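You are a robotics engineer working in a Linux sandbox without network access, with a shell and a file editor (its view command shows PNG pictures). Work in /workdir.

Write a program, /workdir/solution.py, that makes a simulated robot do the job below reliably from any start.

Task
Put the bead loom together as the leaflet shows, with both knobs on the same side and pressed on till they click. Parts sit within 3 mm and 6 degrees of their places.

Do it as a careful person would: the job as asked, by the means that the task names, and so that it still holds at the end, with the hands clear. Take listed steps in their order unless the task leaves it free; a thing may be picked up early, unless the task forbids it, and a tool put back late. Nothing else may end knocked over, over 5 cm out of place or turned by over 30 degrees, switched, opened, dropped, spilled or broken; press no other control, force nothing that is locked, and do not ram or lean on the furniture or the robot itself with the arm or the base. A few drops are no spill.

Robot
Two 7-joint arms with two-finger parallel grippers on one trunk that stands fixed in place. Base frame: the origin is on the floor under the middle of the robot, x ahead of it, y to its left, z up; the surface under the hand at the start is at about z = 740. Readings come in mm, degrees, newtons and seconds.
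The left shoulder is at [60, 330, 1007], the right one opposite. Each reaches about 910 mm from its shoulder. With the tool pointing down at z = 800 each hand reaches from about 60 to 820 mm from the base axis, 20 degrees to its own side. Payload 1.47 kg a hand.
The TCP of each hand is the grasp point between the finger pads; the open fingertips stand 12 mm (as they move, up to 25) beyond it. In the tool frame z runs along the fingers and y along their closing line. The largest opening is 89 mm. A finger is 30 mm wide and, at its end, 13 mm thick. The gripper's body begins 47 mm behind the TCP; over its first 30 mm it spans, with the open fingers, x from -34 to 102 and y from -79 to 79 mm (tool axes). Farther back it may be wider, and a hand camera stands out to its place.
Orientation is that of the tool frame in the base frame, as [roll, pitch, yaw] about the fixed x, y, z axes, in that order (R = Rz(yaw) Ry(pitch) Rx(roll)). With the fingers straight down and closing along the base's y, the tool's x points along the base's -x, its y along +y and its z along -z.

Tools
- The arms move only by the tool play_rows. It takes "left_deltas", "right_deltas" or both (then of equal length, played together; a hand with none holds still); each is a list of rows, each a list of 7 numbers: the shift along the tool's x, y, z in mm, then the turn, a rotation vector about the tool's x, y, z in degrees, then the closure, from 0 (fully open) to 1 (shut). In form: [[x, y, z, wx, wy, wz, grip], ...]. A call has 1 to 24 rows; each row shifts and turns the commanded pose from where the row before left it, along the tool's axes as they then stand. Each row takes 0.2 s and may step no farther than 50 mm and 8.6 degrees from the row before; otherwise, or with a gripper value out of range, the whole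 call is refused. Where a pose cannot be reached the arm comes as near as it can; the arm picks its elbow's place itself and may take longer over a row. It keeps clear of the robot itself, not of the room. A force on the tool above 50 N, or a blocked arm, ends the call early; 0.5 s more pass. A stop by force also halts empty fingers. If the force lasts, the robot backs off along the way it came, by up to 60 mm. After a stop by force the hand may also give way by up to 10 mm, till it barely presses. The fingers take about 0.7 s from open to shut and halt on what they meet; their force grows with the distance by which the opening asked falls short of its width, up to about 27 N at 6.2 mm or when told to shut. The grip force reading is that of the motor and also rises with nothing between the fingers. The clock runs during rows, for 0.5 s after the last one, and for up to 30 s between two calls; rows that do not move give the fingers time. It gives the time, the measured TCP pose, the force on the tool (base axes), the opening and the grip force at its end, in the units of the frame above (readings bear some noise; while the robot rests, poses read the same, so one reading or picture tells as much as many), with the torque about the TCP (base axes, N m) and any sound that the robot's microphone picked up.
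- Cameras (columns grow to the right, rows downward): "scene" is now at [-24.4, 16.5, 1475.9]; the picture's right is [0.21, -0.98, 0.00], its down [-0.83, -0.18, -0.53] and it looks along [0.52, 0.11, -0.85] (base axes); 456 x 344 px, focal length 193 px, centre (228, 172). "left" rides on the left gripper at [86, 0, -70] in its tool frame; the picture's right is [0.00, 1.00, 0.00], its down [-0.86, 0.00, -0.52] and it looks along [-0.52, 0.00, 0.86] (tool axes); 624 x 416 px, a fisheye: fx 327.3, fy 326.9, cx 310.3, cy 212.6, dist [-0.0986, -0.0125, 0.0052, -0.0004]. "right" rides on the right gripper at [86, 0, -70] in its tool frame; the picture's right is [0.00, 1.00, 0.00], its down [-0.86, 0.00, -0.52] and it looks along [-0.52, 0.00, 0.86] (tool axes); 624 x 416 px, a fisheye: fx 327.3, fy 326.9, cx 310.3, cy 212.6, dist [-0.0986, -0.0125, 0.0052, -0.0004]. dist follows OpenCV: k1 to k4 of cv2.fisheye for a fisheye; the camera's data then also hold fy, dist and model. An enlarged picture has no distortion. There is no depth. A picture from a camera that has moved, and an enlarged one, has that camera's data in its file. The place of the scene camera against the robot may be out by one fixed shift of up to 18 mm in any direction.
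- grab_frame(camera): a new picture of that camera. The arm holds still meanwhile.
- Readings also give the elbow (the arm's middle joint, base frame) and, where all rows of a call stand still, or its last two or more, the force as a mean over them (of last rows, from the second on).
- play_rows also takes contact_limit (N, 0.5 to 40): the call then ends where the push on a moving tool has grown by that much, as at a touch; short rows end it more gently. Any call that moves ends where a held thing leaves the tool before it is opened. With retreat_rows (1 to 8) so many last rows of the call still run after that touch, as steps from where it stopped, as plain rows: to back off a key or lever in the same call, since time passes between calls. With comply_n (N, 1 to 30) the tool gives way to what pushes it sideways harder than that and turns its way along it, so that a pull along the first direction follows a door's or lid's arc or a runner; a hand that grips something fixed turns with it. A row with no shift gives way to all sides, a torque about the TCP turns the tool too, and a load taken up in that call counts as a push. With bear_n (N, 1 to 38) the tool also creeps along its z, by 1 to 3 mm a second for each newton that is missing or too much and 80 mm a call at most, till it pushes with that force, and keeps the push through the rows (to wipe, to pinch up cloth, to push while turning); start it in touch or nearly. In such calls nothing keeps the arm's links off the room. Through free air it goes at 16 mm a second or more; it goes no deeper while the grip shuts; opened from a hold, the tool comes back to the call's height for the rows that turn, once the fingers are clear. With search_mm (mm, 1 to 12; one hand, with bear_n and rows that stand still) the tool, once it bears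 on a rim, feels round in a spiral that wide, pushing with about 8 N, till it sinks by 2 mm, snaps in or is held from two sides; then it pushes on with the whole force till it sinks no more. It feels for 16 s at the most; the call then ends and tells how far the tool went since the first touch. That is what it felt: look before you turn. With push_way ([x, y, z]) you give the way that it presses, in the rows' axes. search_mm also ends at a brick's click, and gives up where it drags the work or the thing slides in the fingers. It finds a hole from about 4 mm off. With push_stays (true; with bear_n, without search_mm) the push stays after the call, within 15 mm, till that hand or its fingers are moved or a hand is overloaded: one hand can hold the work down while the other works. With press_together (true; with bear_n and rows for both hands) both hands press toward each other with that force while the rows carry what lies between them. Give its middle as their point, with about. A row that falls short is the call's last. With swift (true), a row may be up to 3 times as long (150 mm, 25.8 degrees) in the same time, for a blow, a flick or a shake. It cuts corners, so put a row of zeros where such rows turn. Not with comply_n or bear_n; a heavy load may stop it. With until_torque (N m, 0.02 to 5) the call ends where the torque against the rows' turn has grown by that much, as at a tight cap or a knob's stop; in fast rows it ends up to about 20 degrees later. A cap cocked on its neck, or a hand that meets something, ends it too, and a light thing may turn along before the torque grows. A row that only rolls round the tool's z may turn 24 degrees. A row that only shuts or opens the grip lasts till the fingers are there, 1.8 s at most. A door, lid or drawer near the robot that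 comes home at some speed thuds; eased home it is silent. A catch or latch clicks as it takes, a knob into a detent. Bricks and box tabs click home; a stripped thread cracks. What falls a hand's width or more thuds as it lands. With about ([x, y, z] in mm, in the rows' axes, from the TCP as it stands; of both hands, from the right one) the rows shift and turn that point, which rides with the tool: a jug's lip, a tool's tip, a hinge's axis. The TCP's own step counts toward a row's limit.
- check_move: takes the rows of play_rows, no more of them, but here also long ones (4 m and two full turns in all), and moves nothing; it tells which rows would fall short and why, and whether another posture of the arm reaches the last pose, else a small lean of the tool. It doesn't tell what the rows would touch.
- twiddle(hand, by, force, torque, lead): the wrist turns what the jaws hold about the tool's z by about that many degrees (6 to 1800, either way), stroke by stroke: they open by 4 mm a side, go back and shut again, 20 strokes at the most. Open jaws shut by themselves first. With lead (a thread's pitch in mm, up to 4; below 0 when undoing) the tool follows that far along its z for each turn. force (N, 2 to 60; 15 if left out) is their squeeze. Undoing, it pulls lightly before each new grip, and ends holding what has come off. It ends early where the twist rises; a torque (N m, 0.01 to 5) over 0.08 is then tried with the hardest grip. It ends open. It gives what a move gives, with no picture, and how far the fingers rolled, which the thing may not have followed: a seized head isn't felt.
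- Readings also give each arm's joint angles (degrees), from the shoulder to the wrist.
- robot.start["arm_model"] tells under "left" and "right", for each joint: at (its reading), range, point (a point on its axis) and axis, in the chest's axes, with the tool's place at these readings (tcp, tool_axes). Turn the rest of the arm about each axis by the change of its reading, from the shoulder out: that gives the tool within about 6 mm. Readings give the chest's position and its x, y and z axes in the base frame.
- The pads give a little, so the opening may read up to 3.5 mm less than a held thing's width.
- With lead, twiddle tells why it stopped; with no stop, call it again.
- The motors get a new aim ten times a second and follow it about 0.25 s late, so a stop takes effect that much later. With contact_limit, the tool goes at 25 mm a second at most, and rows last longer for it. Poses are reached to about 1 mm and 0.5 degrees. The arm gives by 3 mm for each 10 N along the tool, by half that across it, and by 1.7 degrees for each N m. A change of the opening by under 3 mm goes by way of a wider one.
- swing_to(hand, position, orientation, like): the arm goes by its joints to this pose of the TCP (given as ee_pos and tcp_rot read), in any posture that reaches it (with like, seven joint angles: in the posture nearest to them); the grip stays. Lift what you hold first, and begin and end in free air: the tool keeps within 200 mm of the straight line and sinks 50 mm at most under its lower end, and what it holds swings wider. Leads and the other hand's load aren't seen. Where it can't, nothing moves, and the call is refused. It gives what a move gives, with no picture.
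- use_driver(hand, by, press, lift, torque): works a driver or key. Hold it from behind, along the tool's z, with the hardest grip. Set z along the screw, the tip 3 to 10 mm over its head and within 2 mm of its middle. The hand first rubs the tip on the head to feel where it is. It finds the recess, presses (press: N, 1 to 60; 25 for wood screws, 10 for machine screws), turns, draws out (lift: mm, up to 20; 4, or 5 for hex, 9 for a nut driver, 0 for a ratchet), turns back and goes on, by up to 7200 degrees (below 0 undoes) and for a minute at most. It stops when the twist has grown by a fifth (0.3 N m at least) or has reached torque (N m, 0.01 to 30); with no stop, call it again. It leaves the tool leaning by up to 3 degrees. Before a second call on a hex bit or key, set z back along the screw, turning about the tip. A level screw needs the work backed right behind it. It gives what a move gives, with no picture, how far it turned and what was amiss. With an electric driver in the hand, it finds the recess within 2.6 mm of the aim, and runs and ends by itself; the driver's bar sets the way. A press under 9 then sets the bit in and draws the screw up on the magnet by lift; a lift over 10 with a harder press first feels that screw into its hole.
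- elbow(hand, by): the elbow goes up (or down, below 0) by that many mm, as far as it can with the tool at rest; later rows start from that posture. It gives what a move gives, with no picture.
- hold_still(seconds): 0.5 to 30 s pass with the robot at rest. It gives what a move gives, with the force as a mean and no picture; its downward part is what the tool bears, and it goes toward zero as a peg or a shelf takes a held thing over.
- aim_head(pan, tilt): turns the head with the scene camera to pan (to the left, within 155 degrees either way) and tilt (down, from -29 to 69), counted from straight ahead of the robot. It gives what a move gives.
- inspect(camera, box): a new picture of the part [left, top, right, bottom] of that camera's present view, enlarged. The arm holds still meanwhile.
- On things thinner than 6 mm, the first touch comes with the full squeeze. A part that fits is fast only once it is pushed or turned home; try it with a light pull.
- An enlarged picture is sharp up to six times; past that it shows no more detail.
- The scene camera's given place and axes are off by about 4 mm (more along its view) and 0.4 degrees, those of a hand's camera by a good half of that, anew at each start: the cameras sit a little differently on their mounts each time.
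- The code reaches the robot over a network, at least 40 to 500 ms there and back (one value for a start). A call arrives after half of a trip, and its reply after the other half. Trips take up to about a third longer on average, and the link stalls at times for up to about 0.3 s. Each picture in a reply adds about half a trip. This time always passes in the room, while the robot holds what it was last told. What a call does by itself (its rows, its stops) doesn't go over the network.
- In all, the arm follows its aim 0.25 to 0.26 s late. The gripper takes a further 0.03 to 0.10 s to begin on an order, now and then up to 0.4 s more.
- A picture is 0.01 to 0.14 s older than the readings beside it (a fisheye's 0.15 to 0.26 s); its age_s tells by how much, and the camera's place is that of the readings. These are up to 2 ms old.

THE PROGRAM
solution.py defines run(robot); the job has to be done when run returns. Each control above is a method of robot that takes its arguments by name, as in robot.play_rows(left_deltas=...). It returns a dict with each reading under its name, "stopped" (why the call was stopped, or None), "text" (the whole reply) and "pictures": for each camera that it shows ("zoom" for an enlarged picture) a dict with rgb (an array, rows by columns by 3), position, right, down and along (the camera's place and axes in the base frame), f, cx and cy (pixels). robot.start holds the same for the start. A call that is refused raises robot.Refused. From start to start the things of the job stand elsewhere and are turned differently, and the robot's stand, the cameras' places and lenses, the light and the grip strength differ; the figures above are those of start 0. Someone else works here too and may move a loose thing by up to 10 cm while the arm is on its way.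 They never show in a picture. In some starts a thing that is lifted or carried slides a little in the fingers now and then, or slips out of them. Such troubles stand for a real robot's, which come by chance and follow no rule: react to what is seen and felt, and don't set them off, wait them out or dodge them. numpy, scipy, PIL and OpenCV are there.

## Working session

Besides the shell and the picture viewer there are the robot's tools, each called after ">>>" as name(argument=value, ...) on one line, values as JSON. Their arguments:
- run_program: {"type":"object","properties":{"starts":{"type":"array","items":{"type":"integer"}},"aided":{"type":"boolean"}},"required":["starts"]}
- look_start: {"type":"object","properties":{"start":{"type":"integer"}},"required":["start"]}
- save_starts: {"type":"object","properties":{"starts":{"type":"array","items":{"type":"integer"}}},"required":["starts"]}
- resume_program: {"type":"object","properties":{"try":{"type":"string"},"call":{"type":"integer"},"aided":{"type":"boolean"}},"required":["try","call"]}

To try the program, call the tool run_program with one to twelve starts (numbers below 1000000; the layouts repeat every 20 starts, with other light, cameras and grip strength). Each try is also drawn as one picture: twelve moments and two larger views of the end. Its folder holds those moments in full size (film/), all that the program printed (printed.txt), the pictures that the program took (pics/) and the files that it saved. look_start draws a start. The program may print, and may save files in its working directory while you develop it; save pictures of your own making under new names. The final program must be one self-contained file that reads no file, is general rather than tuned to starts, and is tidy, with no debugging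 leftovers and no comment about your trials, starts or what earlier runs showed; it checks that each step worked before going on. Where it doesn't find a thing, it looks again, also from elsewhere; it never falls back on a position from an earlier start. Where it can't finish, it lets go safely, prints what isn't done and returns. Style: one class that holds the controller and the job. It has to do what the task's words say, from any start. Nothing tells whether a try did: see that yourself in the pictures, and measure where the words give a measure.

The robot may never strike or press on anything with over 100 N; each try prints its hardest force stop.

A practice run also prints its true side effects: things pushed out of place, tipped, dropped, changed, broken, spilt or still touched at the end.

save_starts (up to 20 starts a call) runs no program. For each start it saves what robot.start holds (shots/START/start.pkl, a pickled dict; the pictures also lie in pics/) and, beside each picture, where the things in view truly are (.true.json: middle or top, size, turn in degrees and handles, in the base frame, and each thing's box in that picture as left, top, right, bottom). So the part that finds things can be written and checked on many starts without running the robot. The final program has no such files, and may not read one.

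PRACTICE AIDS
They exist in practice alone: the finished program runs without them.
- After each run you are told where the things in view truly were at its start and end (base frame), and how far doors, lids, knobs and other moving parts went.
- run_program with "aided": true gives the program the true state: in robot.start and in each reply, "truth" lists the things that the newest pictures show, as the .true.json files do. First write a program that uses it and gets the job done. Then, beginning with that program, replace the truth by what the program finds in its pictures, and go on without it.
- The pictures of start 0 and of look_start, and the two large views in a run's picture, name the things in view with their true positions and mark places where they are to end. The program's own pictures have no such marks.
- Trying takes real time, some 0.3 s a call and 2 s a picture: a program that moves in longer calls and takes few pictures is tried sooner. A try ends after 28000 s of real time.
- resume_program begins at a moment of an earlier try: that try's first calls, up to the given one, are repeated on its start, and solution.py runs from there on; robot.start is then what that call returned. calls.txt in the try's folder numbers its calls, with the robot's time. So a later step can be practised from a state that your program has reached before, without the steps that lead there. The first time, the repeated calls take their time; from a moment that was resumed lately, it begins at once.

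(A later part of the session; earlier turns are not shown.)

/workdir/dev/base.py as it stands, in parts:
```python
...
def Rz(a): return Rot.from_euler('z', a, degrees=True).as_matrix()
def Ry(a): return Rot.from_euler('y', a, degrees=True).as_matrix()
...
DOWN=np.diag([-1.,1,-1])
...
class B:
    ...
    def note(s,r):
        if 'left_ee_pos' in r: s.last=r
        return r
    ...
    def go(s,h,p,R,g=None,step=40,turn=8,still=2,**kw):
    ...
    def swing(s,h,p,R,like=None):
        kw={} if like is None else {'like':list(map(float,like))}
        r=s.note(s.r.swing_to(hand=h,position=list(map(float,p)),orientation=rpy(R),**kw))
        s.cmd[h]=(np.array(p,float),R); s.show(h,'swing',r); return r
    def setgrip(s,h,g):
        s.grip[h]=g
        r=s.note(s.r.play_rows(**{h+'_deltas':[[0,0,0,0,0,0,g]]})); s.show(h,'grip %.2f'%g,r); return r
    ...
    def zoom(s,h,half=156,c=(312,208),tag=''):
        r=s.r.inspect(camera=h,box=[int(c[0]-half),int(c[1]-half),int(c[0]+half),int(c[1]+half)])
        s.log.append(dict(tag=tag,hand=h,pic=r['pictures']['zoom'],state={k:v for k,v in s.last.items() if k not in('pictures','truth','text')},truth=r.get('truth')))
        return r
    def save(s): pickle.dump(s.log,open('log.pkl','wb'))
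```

View /workdir/pics/z.png

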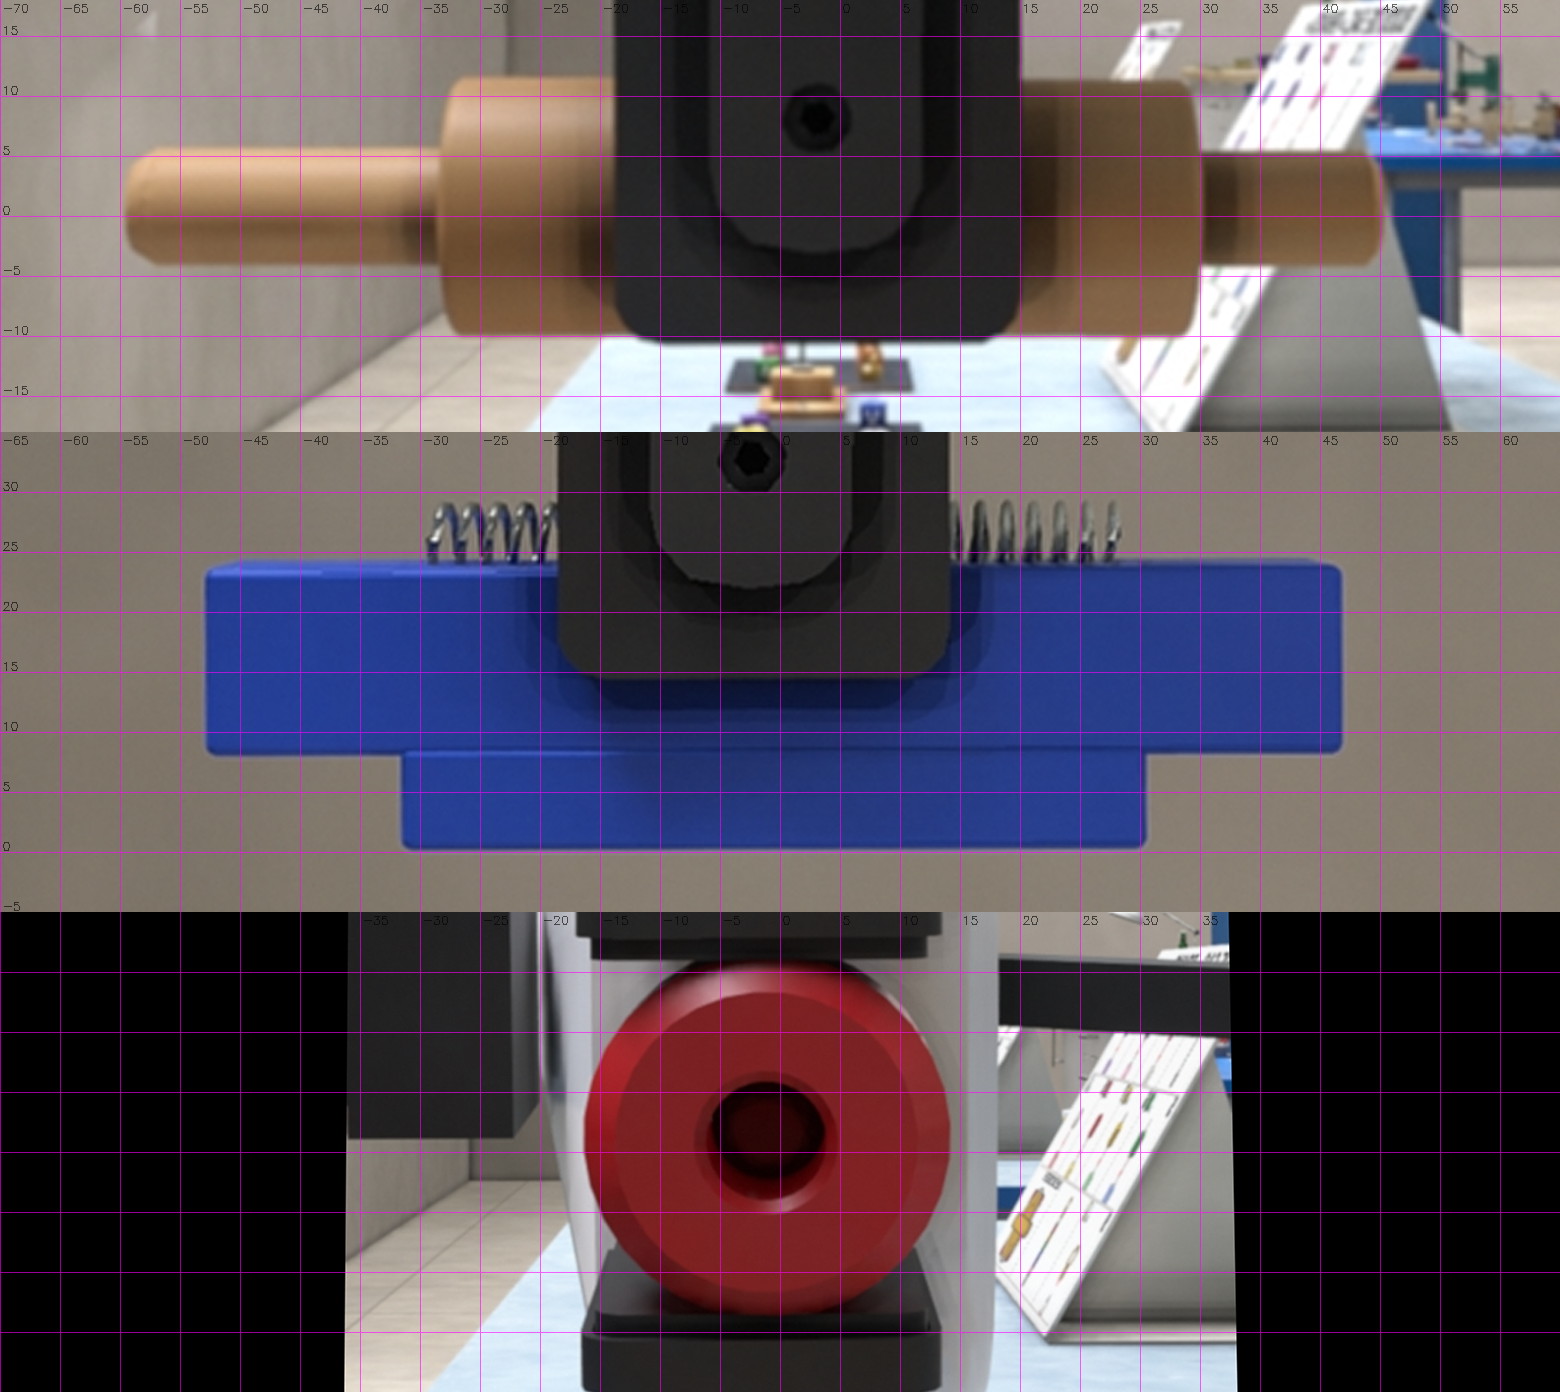

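View /workdir/pics/z2.png

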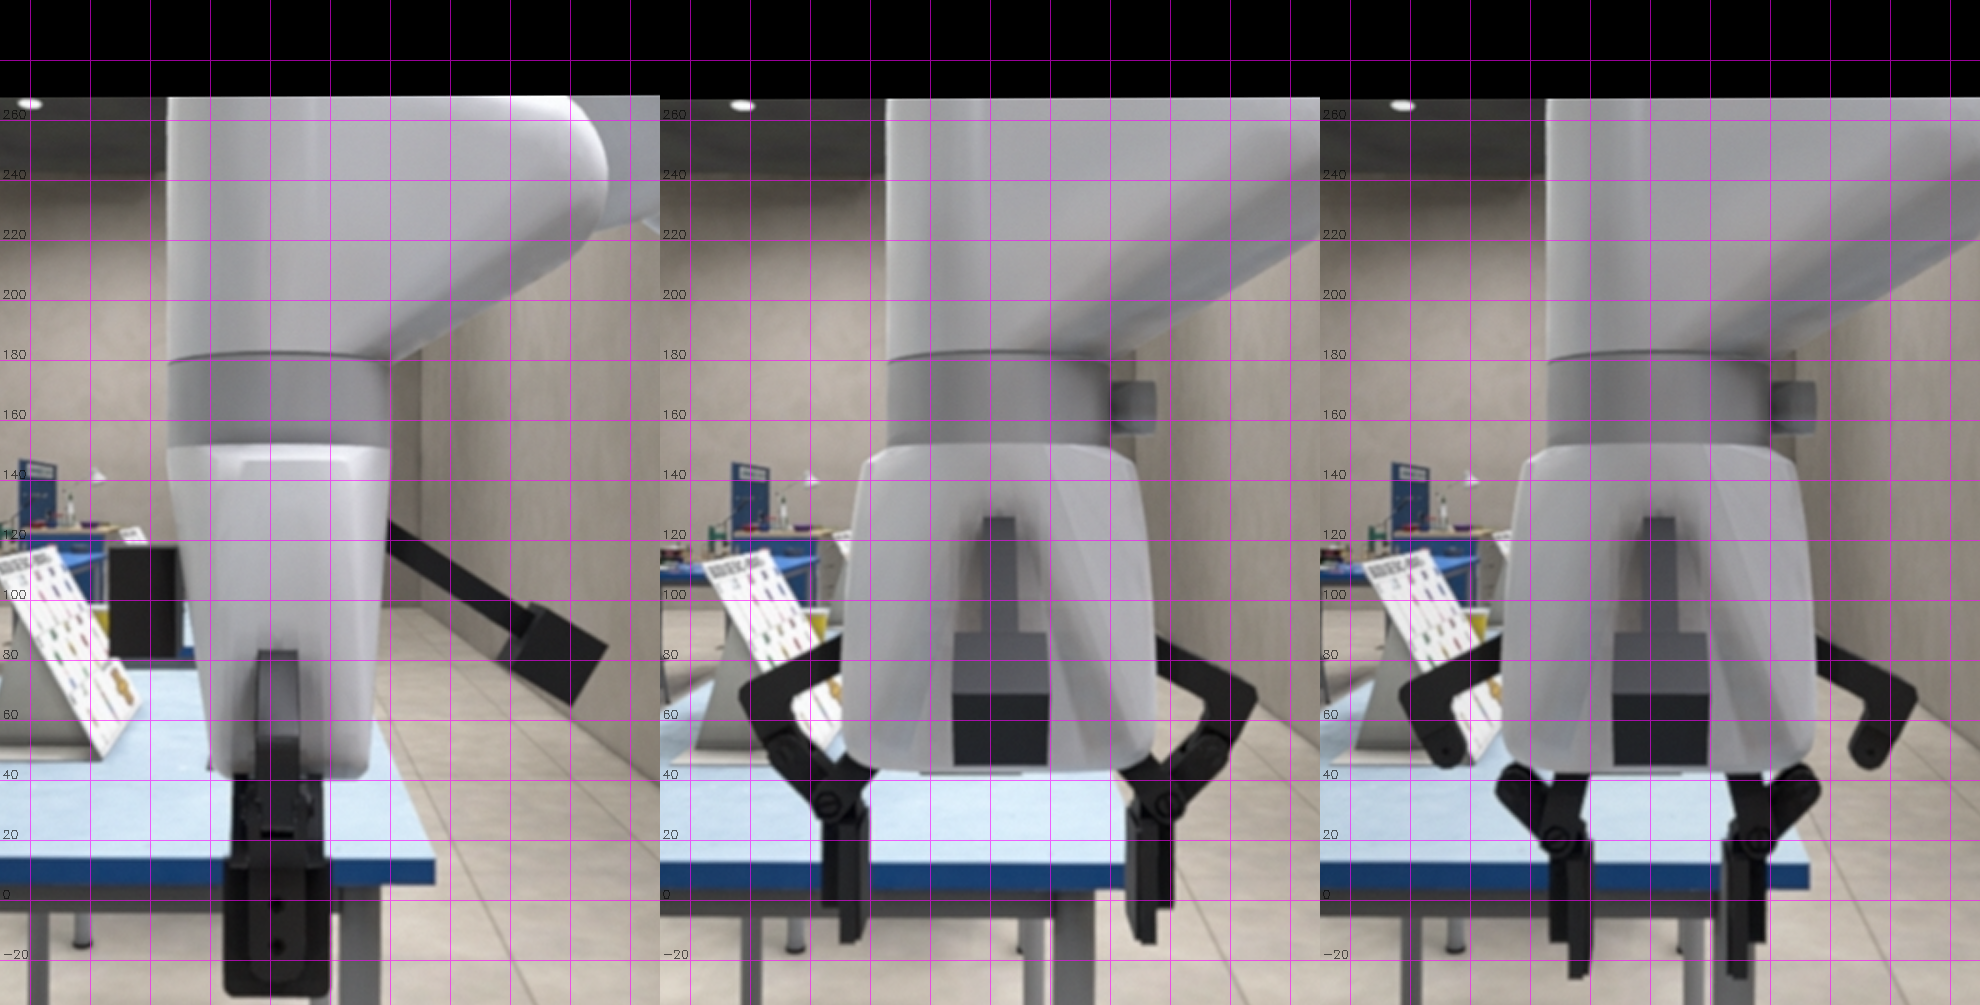

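```bash
mkdir -p /workdir/src; cd /workdir; cat > src/a_head.py <<'EOF'
"""Puts the bead loom together in the leaflet's order: pot, sides, rollers, knobs, combs.

Poses are 4 x 4 matrices in the base frame, in mm and degrees. Each part is found by its
colour and measured by fitting the edges of its known shape to the hand cameras' pictures.
"""
from itertools import product
from types import SimpleNamespace

import cv2
import numpy as np
from scipy.spatial.transform import Rotation


def shift(x=0.0, y=0.0, z=0.0):
    pose = np.eye(4)
    pose[:3, 3] = x, y, z
    return pose


def turn(x=0.0, y=0.0, z=0.0):
    """The turn by a rotation vector in degrees."""
    pose = np.eye(4)
    pose[:3, :3] = cv2.Rodrigues(np.radians([x, y, z]))[0]
    return pose


def motion(step):
    return shift(*step[:3]) @ turn(*step[3:])


def step_of(pose):
    return np.r_[pose[:3, 3], Rotation.from_matrix(pose[:3, :3]).as_rotvec(degrees=True)]


def inv(pose):
    return np.linalg.inv(pose)


def moved(pose, points):
    return points @ pose[:3, :3].T + pose[:3, 3]


def norm(vectors):
    return np.linalg.norm(vectors, axis=-1)


def unit(vectors):
    return vectors / np.maximum(norm(vectors), 1e-9)[..., None]


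def wrap(angle):
    return (angle + 180.0) % 360.0 - 180.0


def bearing(vector):
    return np.degrees(np.arctan2(vector[1], vector[0]))


def rectangle(x0, x1, y0, y1):
    return [(x0, y0), (x1, y0), (x1, y1), (x0, y1)]


def circle(radius, count=48):
    angles = np.arange(count) * 2 * np.pi / count
    return radius * np.c_[np.cos(angles), np.sin(angles)]


def mirrored(half):
    return half + [(-x, y) for x, y in reversed(half)]


def solid(outline, span=None, frame=np.eye(4), holes=(), seen=True):
    """An anticlockwise outline, drawn out along z over span, or without span spun round its second axis."""
    loops = [np.array(outline, float)] + [np.array(hole, float)[::-1] for hole in holes]
    filled = loops if span else [np.vstack([loops[0], loops[0][::-1] * (-1, 1)])]
    corner = filled[0].min(0) - 20
    cell = max(0.25, np.ptp(filled[0], axis=0).max() / 700)
    mask = np.zeros(np.ceil((filled[0].max(0) + 20 - corner) / cell).astype(int)[::-1], np.uint8)
    cv2.fillPoly(mask, [np.round((loop - corner) / cell * 16).astype(np.int32) for loop in filled], 1, shift=4)
    field = (cv2.distanceTransform(1 - mask, cv2.DIST_L2, 5) - cv2.distanceTransform(mask, cv2.DIST_L2, 5)) * cell
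    return SimpleNamespace(loops=loops, span=span, frame=frame, back=inv(frame), corner=corner, cell=cell,
                           field=field, seen=seen)


def block(x0, x1, y0, y1, z0, z1, seen=True):
    return solid(rectangle(x0, x1, y0, y1), (z0, z1), seen=seen)


def solid_distance(body, points):
    local = moved(body.back, points)
    flat = local[:, :2] if body.span else np.c_[np.hypot(local[:, 0], local[:, 1]), local[:, 2]]
    index = (flat - body.corner) / body.cell
    inside = np.clip(index, 0, np.array(body.field.shape[::-1]) - 1)
    column, row = np.round(inside).astype(int).T
    across = body.field[row, column] + norm(index - inside) * body.cell
    if not body.span:
        return across
    along = np.maximum(body.span[0] - local[:, 2], local[:, 2] - body.span[1])
    return np.hypot(np.maximum(across, 0), np.maximum(along, 0)) + np.minimum(np.maximum(across, along), 0)


def solid_edges(body, spacing):
    """Samples of the outward edges: point, tangent and the normals of the two faces that meet there."""
    samples = []

    def line(start, end, first, second):
        length = norm(np.subtract(end, start))
        count = max(1, round(length / spacing))
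        for share in (np.arange(count) + 0.75) / (count + 0.5):
            samples.append([start + share * (end - start), (end - start) / length, first, second])

    up = np.array([0.0, 0.0, 1.0])
    for number, loop in enumerate(body.loops):
        ways = unit(np.roll(loop, -1, 0) - loop)
        outs = np.c_[ways[:, 1], -ways[:, 0]]
        for here, there, way, out, before in zip(loop, np.roll(loop, -1, 0), ways, outs, np.roll(outs, 1, 0)):
            convex = before @ way < -1e-6
            if body.span:
                low, high = body.span
                line(np.r_[here, high], np.r_[there, high], np.r_[out, 0], up)
                if number == 0:
                    line(np.r_[here, low], np.r_[there, low], np.r_[out, 0], -up)
                if convex:
                    line(np.r_[here, low], np.r_[here, high], np.r_[out, 0], np.r_[before, 0])
            elif here[0] > 0:
                rays = np.c_[circle(1.0), np.zeros(48)]
                for ray, last, following in zip(rays, np.roll(rays, 1, 0), np.roll(rays, -1, 0)):
                    start = here[0] * ray + here[1] * up
                    if convex:
                        samples.append([start, np.cross(up, ray), out[0] * ray + out[1] * up,
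                                        before[0] * ray + before[1] * up])
                    if out[0] > 0.5:
                        line(start, there[0] * ray + there[1] * up, out[0] * unit(ray + last) + out[1] * up,
                             out[0] * unit(ray + following) + out[1] * up)
    samples = np.array(samples) @ body.frame[:3, :3].T
    samples[:, 0] += body.frame[:3, 3]
    return samples


def shape(bodies, colour=None, spacing=2.0, axis=None):
    """A thing's form, made of solids; axis is the one round which it is symmetric."""
    edges = np.vstack([solid_edges(body, spacing) for body in bodies if body.seen])
    return SimpleNamespace(bodies=bodies, colour=colour, edges=edges, axis=axis,
                           low=edges[:, 0].min(0), high=edges[:, 0].max(0))


def distance(form, pose, points, within=15.0):
    """Signed distances of points from a form; those clearly beyond `within` read as that."""
    local = moved(inv(pose), points)
    near = np.flatnonzero(((local > form.low - within - 6) & (local < form.high + within + 6)).all(1))
    result = np.full(len(points), within)
    for body in form.bodies if len(near) else ():
        result[near] = np.minimum(result[near], solid_distance(body, local[near]))
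    return result


EOF
cat > dev/geom0.py <<'EOF'
STAND=turn(x=90)
def forms(**k):
    g=dict(px=75,py=38,pl=18.1,pw=6.6,rr=25,bl=140,bw=54); g.update(k)
    F={}
    F['board']=shape([solid(rectangle(-g['bl'],g['bl'],-g['bw'],g['bw']),(0,14),holes=[circle(g['rr'])]+[rectangle(x*g['px']-g['pl'],x*g['px']+g['pl'],y*g['py']-g['pw'],y*g['py']+g['pw']) for x in(-1,1) for y in (-1,1)])],'wood',3.0)
    F['side']=shape([solid(mirrored([(57.5,0),(57.5,-8.3),(58.7,-9.5),(91.3,-9.5),(92.5,-8.3),(92.5,0),(136,0),(136,49),(127.3,49),(125.2,46),(125.2,31.8),(113.8,31.8),(113.8,46),(104,64),(98.2,64),(96.7,62.5),(96.7,52),(83.6,52),(83.6,62.5),(82.1,64),(74,64),(56,20)]),(-6,6),STAND)],'yellow')
    F['comb']=shape([solid(mirrored([(31.5,0),(31.5,8),(48,8),(48,24)]),(-6,6),STAND),block(-29,29,-3,3,24,29,seen=False)],'blue')
    F['roller']=shape([solid([(0,-46.5),(4,-46.5),(5,-45),(5,-31.5),(10.2,-31.5),(11,-30.7),(11,30.7),(10.2,31.5),(5,31.5),(5,56),(3.6,58.5),(0,58.5)],None,turn(y=90))],'wood',axis=0)
    F['knob']=shape([solid([(0,0),(13.3,0),(16,2.7),(16,16),(14.2,18),(0,18)])],'red',axis=2)
    F['pot']=shape([solid([(0,0),(22.5,0),(24,1.5),(24,33),(23,34),(0,34)])],'green',axis=2)
    return F
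EOF
cat > dev/off.py <<'EOF'
import pickle,sys,time
exec(open('/workdir/src/a_head.py').read()); exec(open('/workdir/dev/geom0.py').read())
def campose(p):
    T=np.eye(4); M=np.array([p['right'],p['down'],p['along']]).T; u,_,v=np.linalg.svd(M); T[:3,:3]=u@v; T[:3,3]=p['position']; return T
def project(p,T,P):
    L=moved(inv(T),P); return L[:,:2]/L[:,2:]*p['f']+(p['cx']-.5,p['cy']-.5),L[:,2]
def visible(form,pose,T,others=()):
    E=form.edges@pose[:3,:3].T; E[:,0]+=pose[:3,3]
    v=unit(T[:3,3]-E[:,0]); a=(E[:,2]*v).sum(1); b=(E[:,3]*v).sum(1)
    sil=a*b<0; cre=(a>0.15)&(b>0.15)&((E[:,2]*E[:,3]).sum(1)<0.8)
    i=np.flatnonzero(sil|cre)
    ts=np.geomspace(1.5,150,30)
    pts=(E[i,0]+0.7*unit(E[i,2]+E[i,3]))[:,None]+ts[None,:,None]*v[i,None]
    ok=distance(form,pose,pts.reshape(-1,3)).reshape(len(i),-1).min(1)>-0.1
    for f,po in others: ok&=distance(f,po,pts.reshape(-1,3)).reshape(len(i),-1).min(1)>1
    return i[ok],sil[i[ok]],E[i[ok]]
def search(p,T,E,L):
    uv,d=project(p,T,E[:,0]); t=unit(project(p,T,E[:,0]+0.5*E[:,1])[0]-uv); n=np.c_[t[:,1],-t[:,0]]
    o=project(p,T,E[:,0]+0.5*(E[:,2]+E[:,3]))[0]-uv; n*=np.sign((n*o).sum(1)+1e-9)[:,None]
    s=np.linspace(-L,L,41)
    q=uv[:,None,None]+s[None,:,None,None]*n[:,None,None]+np.array([-1,0,1])[None,None,:,None]*t[:,None,None]
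    q=q.reshape(len(uv),-1,2).astype(np.float32)
    im=cv2.GaussianBlur(p['rgb'].astype(np.float32),(0,0),0.7)
    c=cv2.remap(im,q[...,0],q[...,1],cv2.INTER_CUBIC,borderMode=cv2.BORDER_REPLICATE).reshape(len(uv),41,3,3).mean(2)
    g=norm(np.gradient(c,s,axis=1)); k=np.clip((g*np.exp(-0.5*(s/L*1.5)**2)*((g>=np.roll(g,1,1))&(g>=np.roll(g,-1,1)))).argmax(1),1,39); r=np.arange(len(k))
    off=s[k]+np.clip(0.5*(g[r,k-1]-g[r,k+1])/np.minimum(g[r,k-1]-2*g[r,k]+g[r,k+1],-1e-6),-1,1)*(s[1]-s[0])
    inb=(uv>3).all(1)&(uv<np.array(p['rgb'].shape[1::-1])-4).all(1)&(d>5)
    return uv+off[:,None]*n,n,(g[r,k]>6)&inb,d,off
def draw(p,T,E,tg,ok,s=2):
    im=cv2.resize(p['rgb'][...,::-1].copy(),None,fx=s,fy=s,interpolation=cv2.INTER_CUBIC)
    uv,_=project(p,T,E[:,0])
    for a,b,o in zip(uv,tg,ok):
        if abs(a).max()>2000: continue
        cv2.circle(im,tuple(np.round((a+.5)*s*16-8).astype(int)),16,(255,0,255),-1,cv2.LINE_AA,4)
        if o: cv2.circle(im,tuple(np.round((b+.5)*s*16-8).astype(int)),12,(0,255,0),-1,cv2.LINE_AA,4)
    return im
EOF
cat > dev/fitboard.py <<'EOF'
exec(open('/workdir/dev/off.py').read())
from scipy.optimize import least_squares
t=time.time();F=forms();print(time.time()-t,{k:len(f.edges) for k,f in F.items()})
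L=pickle.load(open('runs/006_start0/log.pkl','rb'))
P=[l['pic'] for l in L if l['tag']=='board']
x=np.zeros(12); B0=shift(376,11,740)@turn(z=-113)
for Lpx in (8,6,4,3,2):
    obs=[]
    for p in P:
        T=campose(p)@motion(x[6:]); pose=B0@motion(x[:6])
        i,sil,E=visible(F['board'],pose,T); tg,n,ok,d,off=search(p,T,E,Lpx)
        ok&=(F['board'].edges[i,0,2]>13.9)
        obs.append((p,i[ok],tg[ok],n[ok],d[ok]))
    def res(x): return np.concatenate([((project(p,campose(p)@motion(x[6:]),moved(B0@motion(x[:6]),F['board'].edges[i,0]))[0]-tg)*n).sum(1) for p,i,tg,n,d in obs])
    s=least_squares(res,x,loss='cauchy',f_scale=Lpx/4); x=s.x
    print(np.round(x,2),np.median(abs(s.fun)),len(s.fun))
r=s.fun*np.concatenate([d/p['f'] for p,i,tg,n,d in obs]); I=np.concatenate([o[1] for o in obs]); E=F['board'].edges[I]
key={}
for e,rr in zip(E,r):
    p=e[0]
    k='recess' if norm(p[:2])<28 else (round(p[0],1),'x',int(e[2,0])) if abs(e[2,0])>.9 else (round(p[1],1),'y',int(e[2,1]))
    key.setdefault(k,[]).append(-rr)
for k,v in key.items(): print(k,len(v),round(np.median(v),2),round(np.std(v),2))
p=P[1];T=campose(p)@motion(x[6:]); i,sil,E=visible(F['board'],B0@motion(x[:6]),T); tg,n,ok,d,off=search(p,T,E,2)
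cv2.imwrite('pics/z.png',draw(p,T,E,tg,ok))
EOF
python3 dev/fitboard.py
```

```text
0.33278894424438477 {'board': 712, 'side': 1040, 'comb': 276, 'roller': 2976, 'knob': 672, 'pot': 1056}
[ 0.4   0.27 -0.79 -0.08 -0.06 -0.12 -2.41  0.36 -2.26  0.23  0.    0.21] 0.1979554642508416 2112
[ 0.42  0.28 -0.77 -0.08 -0.05 -0.18 -2.2   0.41 -2.27  0.23 -0.03  0.26] 0.21609909502243058 2124
[ 0.42  0.27 -0.79 -0.09 -0.04 -0.18 -2.26  0.37 -2.26  0.23 -0.02  0.25] 0.21702123815972224 2125
[ 0.44  0.27 -0.78 -0.08 -0.04 -0.2  -2.23  0.35 -2.28  0.22 -0.03  0.26] 0.2249851685430586 2124
[ 0.44  0.26 -0.76 -0.08 -0.03 -0.2  -2.23  0.39 -2.33  0.23 -0.03  0.27] 0.20291381716373247 2124
(np.float64(140.0), 'x', 1) 180 0.0 0.19
(np.float64(54.0), 'y', 1) 464 -0.01 0.14
(np.float64(-140.0), 'x', -1) 180 0.0 0.14
recess 200 0.18 0.15
(np.float64(-56.9), 'x', -1) 48 -0.17 0.15
(np.float64(-44.6), 'y', 1) 96 0.22 0.28
(np.float64(-93.1), 'x', 1) 48 -0.32 0.14
(np.float64(44.6), 'y', -1) 108 0.13 0.13
(np.float64(31.4), 'y', 1) 120 0.23 0.14
(np.float64(93.1), 'x', -1) 48 -0.34 0.17
(np.float64(56.9), 'x', 1) 48 -0.13 0.18
(np.float64(-54.0), 'y', -1) 464 0.01 0.18
(np.float64(-31.4), 'y', -1) 120 0.15 0.13
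```

```bash
cd /workdir; cat > dev/fit2.py <<'EOF'
exec(open('/workdir/dev/off.py').read())
from scipy.optimize import least_squares
import json
F=forms()
L=pickle.load(open('runs/007_start0/log.pkl','rb'))
def warp(a,b):
    # b resampled into a's frame
    h,w=a['rgb'].shape[:2]; u,v=np.meshgrid(np.arange(w),np.arange(h))
    x=(u+.5-a['cx'])/a['f']; y=(v+.5-a['cy'])/a['f']
    if 'dist' in b:
        r=np.hypot(x,y); th=np.arctan(r); k=b['dist']; s=th*(1+k[0]*th**2+k[1]*th**4+k[2]*th**6+k[3]*th**8)/np.maximum(r,1e-9); x=x*s;y=y*s
    return cv2.remap(b['rgb'],(x*b['f']+b['cx']-.5).astype('f'),(y*b.get('fy',b['f'])+b['cy']-.5).astype('f'),cv2.INTER_CUBIC)
def sh(a,b):
    A=cv2.GaussianBlur(cv2.cvtColor(a['rgb'],cv2.COLOR_RGB2GRAY).astype('f'),(0,0),2);B=cv2.GaussianBlur(cv2.cvtColor(warp(a,b),cv2.COLOR_RGB2GRAY).astype('f'),(0,0),1)
    M=np.array([[1,0,0],[0,1,0]],'f'); cc,M=cv2.findTransformECC(A,B,M,cv2.MOTION_AFFINE,(3,100,1e-7))
    print(cc,M@[312,312,1]-312,M[0,0],M[1,1],a['f'],b['f'])
sh(L[4]['pic'],L[3]['pic']); sh(L[5]['pic'],L[3]['pic'])
def load(n):
    d=json.load(open(n+'.json')); d={k:np.array(v) if isinstance(v,list) else v for k,v in d.items()}; d['rgb']=cv2.imread(n+'.png')[...,::-1].copy(); return d
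sh(load('runs/004_start0/pics/004_zoom'),load('runs/004_start0/pics/003_right'))
sh(load('runs/004_start0/pics/008_zoom'),load('runs/004_start0/pics/007_right'))
def fit(name,P,B0,mount,report,Ls=(14,10,8,6,4,3,3)):
    x=np.zeros(6); f=F[name]
    for Lpx in Ls:
        obs=[]
        for p in P:
            T=campose(p)@motion(mount); pose=B0@motion(x[:6])
            i,sil,E=visible(f,pose,T); tg,n,ok,d,off=search(p,T,E,Lpx*max(1,p['f']/700))
            obs.append((p,i[ok],tg[ok],n[ok],d[ok]))
        def res(x): return np.r_[np.concatenate([((project(p,campose(p)@motion(mount),moved(B0@motion(x[:6]),f.edges[i,0]))[0]-tg)*n).sum(1)*d/p['f'] for p,i,tg,n,d in obs]),x*1e-2]
        s=least_squares(res,x,loss='cauchy',f_scale=Lpx/12); x=s.x
    print(name,np.round(x,2),np.median(abs(s.fun)),len(s.fun))
    I=np.concatenate([o[1] for o in obs]); key={}
    for e,rr in zip(f.edges[I],s.fun):
        k=report(e)
        if k: key.setdefault(k,[]).append(-rr)
    for k in sorted(key): v=key[k]; print('   ',k,len(v),round(np.median(v),2),round(np.std(v),2))
    ims=[]
    for p in P:
        T=campose(p)@motion(mount); i,sil,E=visible(f,B0@motion(x[:6]),T); tg,n,ok,d,off=search(p,T,E,4); ims.append(draw(p,T,E,tg,ok,1.5))
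    return ims
def rep(e):
    p,t,n=e[0],e[1],e[2]
    if abs(t[1])>.9: return None
    if abs(n[0])>.99: return ('x',round(float(abs(p[0])),1),int(np.sign(n[0]*p[0])))
    if abs(n[2])>.99: return ('z',round(float(p[2]),1),int(round(n[2])))
    return ('s',round(float(abs(n[0])),2),int(np.sign(n[0]*p[0])))
ims=fit('side',[L[i]['pic'] for i in (3,4,5)],shift(450.5-2.6,-50-4,943.6+11.5),np.zeros(6),rep)
L=pickle.load(open('runs/008_start0/log.pkl','rb'))
mr=np.array([-2.23,.39,-2.3,.23,-.03,.27])
ims+=fit('comb',[L[11]['pic']],shift(451.1,99.8,979.8-40.6),mr,rep)
def rep2(e):
    p=e[0]; return (round(float(np.hypot(p[1],p[2])),1),'sil' if abs(e[1,0])>.5 else 'x%.1f'%p[0])
ims+=fit('roller',[L[7]['pic']],shift(448.4-2.3,-51.3,978.6-15)@turn(z=180),np.zeros(6),rep2)
cv2.imwrite('pics/z.png',np.hstack([ims[1],ims[4]]))
EOF
python3 dev/fit2.py
```

```text
0.9958525358554386 [0.14577531 0.34873433] 1.0010837 1.0004406 1112.1 460.6
0.9943784681363249 [-0.12935388  0.17738966] 0.9993851 0.9991906 1104.0 460.6
0.9914293177887059 [-0.25883732  0.24532206] 1.001514 1.0018979 551.8 327.3
0.9949814686317945 [ 0.41877807 -1.22848104] 1.0000905 1.0018619 551.8 327.3
side [-0.16 -0.18 -0.58  0.99 -0.07  0.35] 0.2077453408907011 1103
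    ('s', 0.71, -1) 8 -0.36 0.35
    ('s', 0.71, 1) 8 -0.28 0.2
    ('s', 0.82, -1) 16 -0.23 0.33
    ('s', 0.88, 1) 40 -0.09 0.15
    ('s', 0.93, -1) 191 -0.15 0.68
    ('x', 57.5, -1) 32 0.05 0.41
    ('x', 83.6, 1) 20 0.09 0.22
    ('x', 92.5, 1) 16 0.1 0.25
    ('x', 96.7, -1) 37 -0.21 0.32
    ('x', 113.8, 1) 28 -0.14 0.29
    ('x', 125.2, -1) 53 0.06 0.41
    ('x', 136.0, 1) 96 0.05 0.18
    ('z', -9.5, -1) 64 -0.09 0.27
    ('z', -0.0, -1) 211 -0.04 0.2
    ('z', 20.0, 1) 85 0.02 0.42
    ('z', 31.8, 1) 24 0.22 0.45
    ('z', 49.0, 1) 16 -0.67 0.19
    ('z', 52.0, 1) 28 -0.56 0.39
    ('z', 64.0, 1) 28 -0.48 0.1
comb [ 1.73  0.29 -0.69 -1.46  0.2   0.24] 0.056981617100436824 108
    ('x', 31.5, 1) 8 -0.02 0.05
    ('x', 48.0, 1) 16 0.06 0.05
    ('z', 0.0, -1) 32 -0.01 0.06
    ('z', 8.0, -1) 16 -0.03 0.05
    ('z', 24.0, 1) 18 0.06 0.12
roller [-0.83  3.8  -0.11 -4.7  -0.09  1.26] 0.11313692222865868 226
    (3.6, 'x58.5') 21 0.02 0.08
    (4.0, 'x-46.5') 22 0.09 0.16
    (4.3, 'sil') 2 0.27 0.02
    (4.5, 'sil') 2 0.1 0.02
    (5.0, 'sil') 36 -0.04 0.06
    (5.0, 'x-45.0') 2 -0.17 0.0
    (5.0, 'x56.0') 3 -0.05 0.04
    (10.2, 'x-31.5') 22 -0.52 0.14
    (10.2, 'x31.5') 21 -0.36 0.1
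    (10.6, 'sil') 4 -0.29 0.21
    (11.0, 'sil') 47 0.05 0.25
    (11.0, 'x-30.7') 19 0.05 0.2
    (11.0, 'x30.7') 19 0.13 0.1
```

View /workdir/pics/z.png

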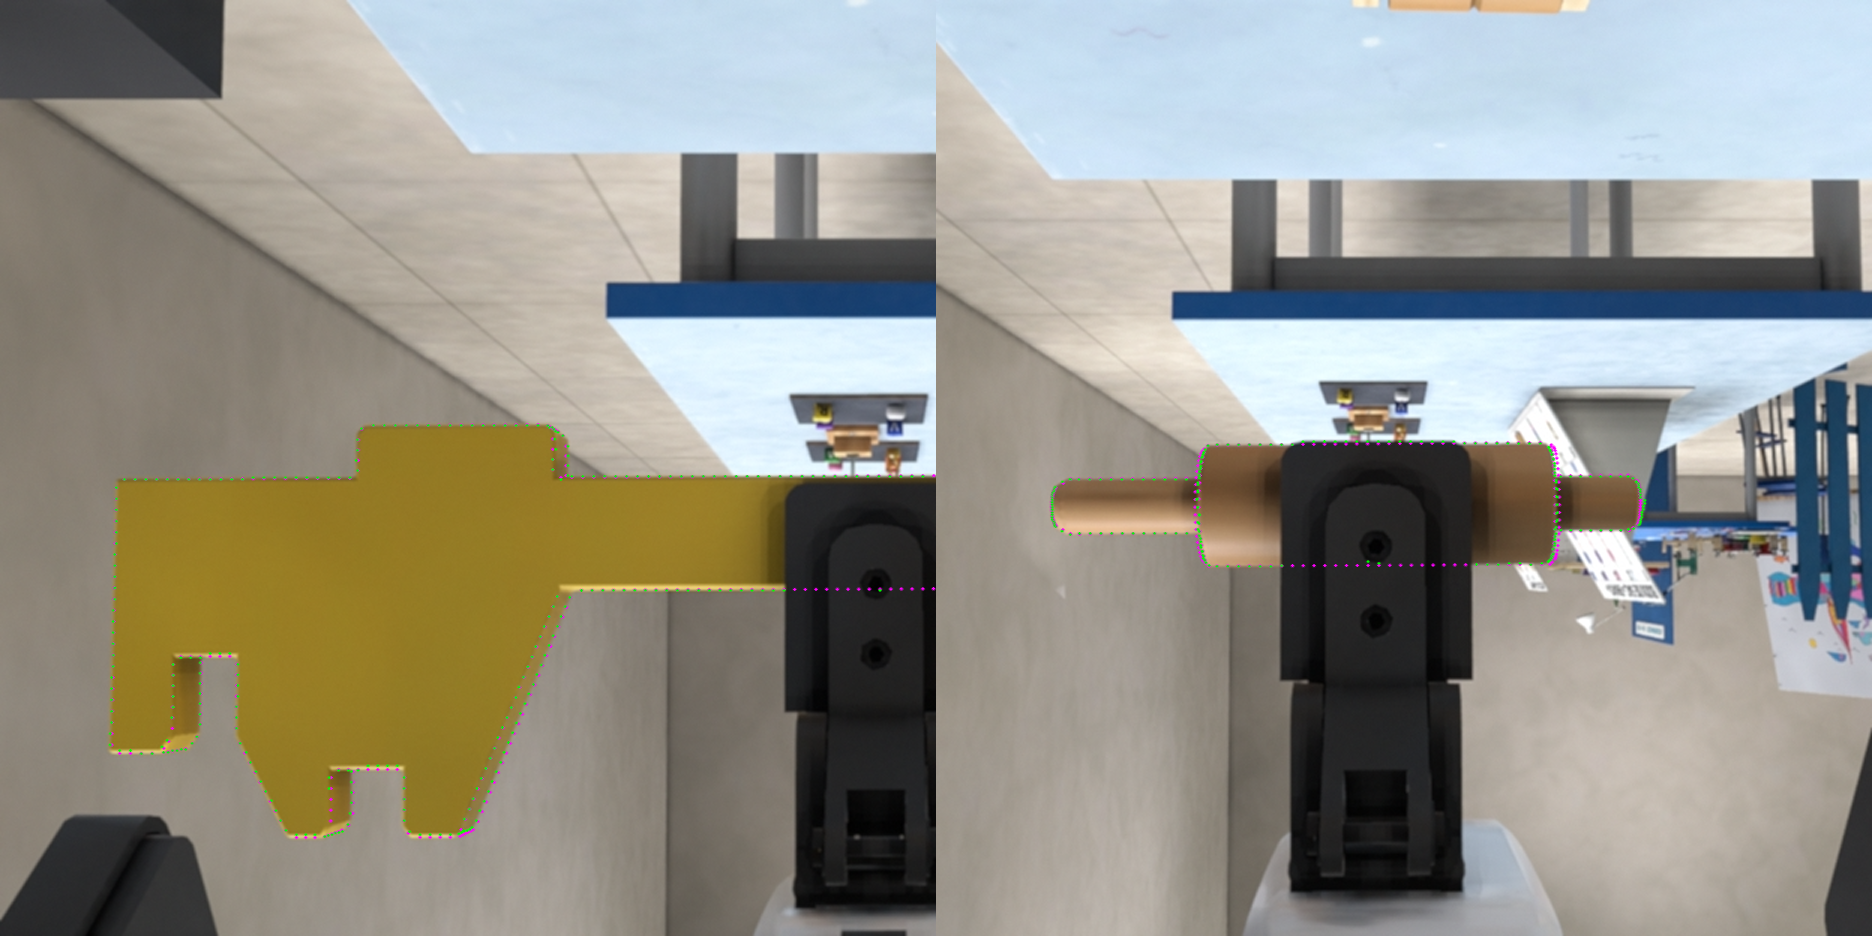

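```bash
cd /workdir; cat > dev/e6.py <<'EOF'
def run(robot):
    b=B(robot)
    def exact(h,p,R,n=3):
        p=np.array(p,float); b.go(h,p,R,step=20,turn=6,still=0)
        for i in range(n):
            e=p-b.pose(h)[0]
            if np.linalg.norm(e)<0.3: break
            b.go(h,b.cmd[h][0]+e,R,still=0)
            print('    off',np.round(b.pose(h)[0]-p,1))
    b.swing('right',[400,-450,1000],Rz(-180)@DOWN)
    h='left'; R=Rz(177)@DOWN
    b.swing(h,[484.3,-200.3,900],R); b.setgrip(h,0.55)
    exact(h,[484.3,-200.3,778],R); b.setgrip(h,1); z=b.pose(h)[0][2]-761
    b.go(h,[484.3,-200.3,830],R,step=15)
    RL=Rz(180)@DOWN
    exact(h,[500,-50,900+z],RL)
    h='right'; R=Ry(-45)@Rz(180)@DOWN
    b.swing(h,[606,-210,870],R); b.setgrip(h,0.4); b.zoom(h,150,tag='hover')
    exact(h,[606,-210,769.5],R); b.zoom(h,120,(312,270),tag='pre'); b.setgrip(h,1); b.zoom(h,120,(312,270),tag='held')
    p,Q=b.pose(h); k=Q.T@(np.array([611,-210,740])-p); k[1]=0; print('knob in tool',k)
    b.go(h,[606,-210,860],R,step=15)
    b.go(h,[420,-150,900],R,step=25)
    R2=Ry(-45)@DOWN
    for a in (60,120,180): b.go(h,[420,-150,900],R@Rz(-a),turn=8)
    def at(x): return np.array([x,-50,900])-R2@k
    b.go(h,at(400),R2)
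    exact(h,at(500-58.5-4),R2)
    b.zoom(h,120,(312,270),tag='before'); b.zoom('left',120,(312,270),tag='before')
    p0=b.cmd[h][0]-at(0)-[500-58.5-4,0,0]
    for d in range(-2,26):
        p=at(500-58.5+d)+p0
        rows=b.rows(h,p,R2)+[[0,0,0,0,0,0,1]]*2; b.cmd[h]=(p,R2)
        r=b.note(robot.play_rows(right_deltas=rows))
        extra={k_:v for k_,v in r.items() if not k_.startswith(('left','right','chest','head','clock','text','truth','pictures')) and v}
        print(d,'R',np.round(b.pose(h)[0]-at(500-58.5),1),r['right_wrist_force'],'L',np.round(b.pose('left')[0]-[500,-50,900+z],1),r['left_wrist_force'],extra)
        if extra: print(r['text'][-300:])
        if r['stopped'] or abs(r['right_wrist_force'][0])>30: break
    b.zoom(h,120,(312,270),tag='after'); b.zoom('left',120,(312,270),tag='after')
    b.save()
EOF
cat dev/base.py dev/e6.py > solution.py
```

```text
(no output)
```

>>> run_program(starts=[0], aided=true)

```text
start 0: the program ran to its end; ended at 91 s after 65 calls; force stops 1, the hardest at 50 N; side effects: bl roller0 is still touched; picture: runs/009_start0/film.png
truly, at the start (base frame, mm): loom board middle [376.0, 11.0, 747.0], turned -113.0 degrees; loom side middle [565.0, 76.0, 778.0], turned -93.0 degrees; warp roller middle [479.0, -200.0, 761.0], turned -93.0 degrees; warp comb middle [537.0, 277.0, 755.0], turned 25.0 degrees; loom side middle [625.0, 73.0, 778.0], turned -93.0 degrees; warp roller middle [476.0, -260.0, 761.0], turned -93.0 degrees; warp comb middle [551.0, 388.0, 755.0], turned -135.0 degrees; sealed bead pot middle [377.0, 364.0, 757.0], turned 39.0 degrees; roller knob middle [514.0, -44.0, 749.0], turned 174.0 degrees; roller knob middle [611.0, -210.0, 749.0], turned 148.0 degrees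; roller cradle middle [483.0, -229.0, 751.0], turned -93.0 degrees; side rest middle [595.0, 75.0, 752.0], turned -93.0 degrees
truly, at the end (base frame, mm): loom board middle [376.0, 11.0, 747.0], turned -113.0 degrees; loom side middle [565.0, 76.0, 778.0], turned -93.0 degrees; warp roller middle [504.0, -29.0, 907.0], turned -92.0 degrees; warp comb middle [537.0, 277.0, 755.0], turned 25.0 degrees; loom side middle [625.0, 73.0, 778.0], turned -93.0 degrees; warp roller middle [476.0, -260.0, 761.0], turned -93.0 degrees; warp comb middle [551.0, 388.0, 755.0], turned -135.0 degrees; sealed bead pot middle [377.0, 364.0, 757.0], turned 39.0 degrees; roller knob middle [514.0, -44.0, 749.0], turned 174.0 degrees; roller knob middle [554.0, -218.0, 749.0], turned 75.0 degrees; side rest middle [595.0, 75.0, 752.0], turned -93.0 degrees; roller cradle middle [483.0, -229.0, 751.0], turned -93.0 degrees; loom leaflet middle [788.0, 132.0, 873.0], turned -90.0 degrees
.3, -0.2, 1.1] L [ 9.9 22.1  7.3] [-0.4, -0.3, -0.4] {'stops so far': '1, the hardest at 50 N'}
 -89.6, 150.2, 42.9, 7.5, -157.3]
right_elbow: [-77.6, -166.8, 1213.8]
right joints allow a turn about the tool's z of: [90.0, -100.0]
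chest position: [0.2, -0.1, 1006.9]
chest axes: [[1.0, 0.0, 0.0], [0.0, 1.0, 0.0], [0.0, 0.0, 1.0]]
head pan, tilt: [12.0, 57.8]
stops so far: 1, the hardest at 50 N
21 R [21.5 -1.6 -0.3] [-0.5, 0.2, -0.2] L [ 9.9 22.1  7.3] [-1.2, 0.5, -0.9] {'stops so far': '1, the hardest at 50 N'}
 -89.4, 150.1, 42.8, 7.4, -157.3]
right_elbow: [-73.9, -164.7, 1210.8]
right joints allow a turn about the tool's z of: [90.0, -100.0]
chest position: [0.2, -0.1, 1006.9]
chest axes: [[1.0, 0.0, 0.0], [0.0, 1.0, 0.0], [0.0, 0.0, 1.0]]
head pan, tilt: [12.0, 57.8]
stops so far: 1, the hardest at 50 N
22 R [22.7 -1.3 -0.3] [-0.2, 0.6, -0.2] L [ 9.9 22.1  7.3] [-0.2, -0.2, -0.4] {'stops so far': '1, the hardest at 50 N'}
 -89.3, 149.9, 42.7, 7.3, -157.4]
right_elbow: [-75.2, -165.8, 1213.7]
right joints allow a turn about the tool's z of: [90.0, -100.0]
chest position: [0.2, -0.1, 1006.9]
chest axes: [[1.0, 0.0, 0.0], [0.0, 1.0, 0.0], [0.0, 0.0, 1.0]]
head pan, tilt: [12.0, 57.8]
stops so far: 1, the hardest at 50 N
23 R [23.4 -1.  -0.4] [0.2, -0.2, 0.1] L [ 9.9 22.1  7.3] [-0.4, 0.1, -0.7] {'stops so far': '1, the hardest at 50 N'}
 -89.2, 149.8, 42.6, 7.3, -157.4]
right_elbow: [-76.5, -164.5, 1215.7]
right joints allow a turn about the tool's z of: [90.0, -100.0]
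chest position: [0.2, -0.1, 1006.9]
chest axes: [[1.0, 0.0, 0.0], [0.0, 1.0, 0.0], [0.0, 0.0, 1.0]]
head pan, tilt: [12.0, 57.8]
stops so far: 1, the hardest at 50 N
24 R [24.7 -2.  -0.2] [0.1, -0.7, 0.3] L [ 9.9 22.1  7.3] [-0.6, 0.3, 0.2] {'stops so far': '1, the hardest at 50 N'}
-89.1, 149.8, 42.6, 7.0, -157.6]
right_elbow: [-72.4, -165.7, 1217.6]
right joints allow a turn about the tool's z of: [100.0, -100.0]
chest position: [0.2, -0.1, 1006.9]
chest axes: [[1.0, 0.0, 0.0], [0.0, 1.0, 0.0], [0.0, 0.0, 1.0]]
head pan, tilt: [12.0, 57.8]
stops so far: 1, the hardest at 50 N
25 R [25.6 -1.8 -0.1] [0.0, -0.1, -0.2] L [ 9.9 22.1  7.3] [0.5, -0.2, -0.7] {'stops so far': '1, the hardest at 50 N'}
-89.0, 149.6, 42.5, 7.0, -157.6]
right_elbow: [-72.9, -162.1, 1219.0]
right joints allow a turn about the tool's z of: [100.0, -100.0]
chest position: [0.2, -0.1, 1006.9]
chest axes: [[1.0, 0.0, 0.0], [0.0, 1.0, 0.0], [0.0, 0.0, 1.0]]
head pan, tilt: [12.0, 57.8]
stops so far: 1, the hardest at 50 N
```

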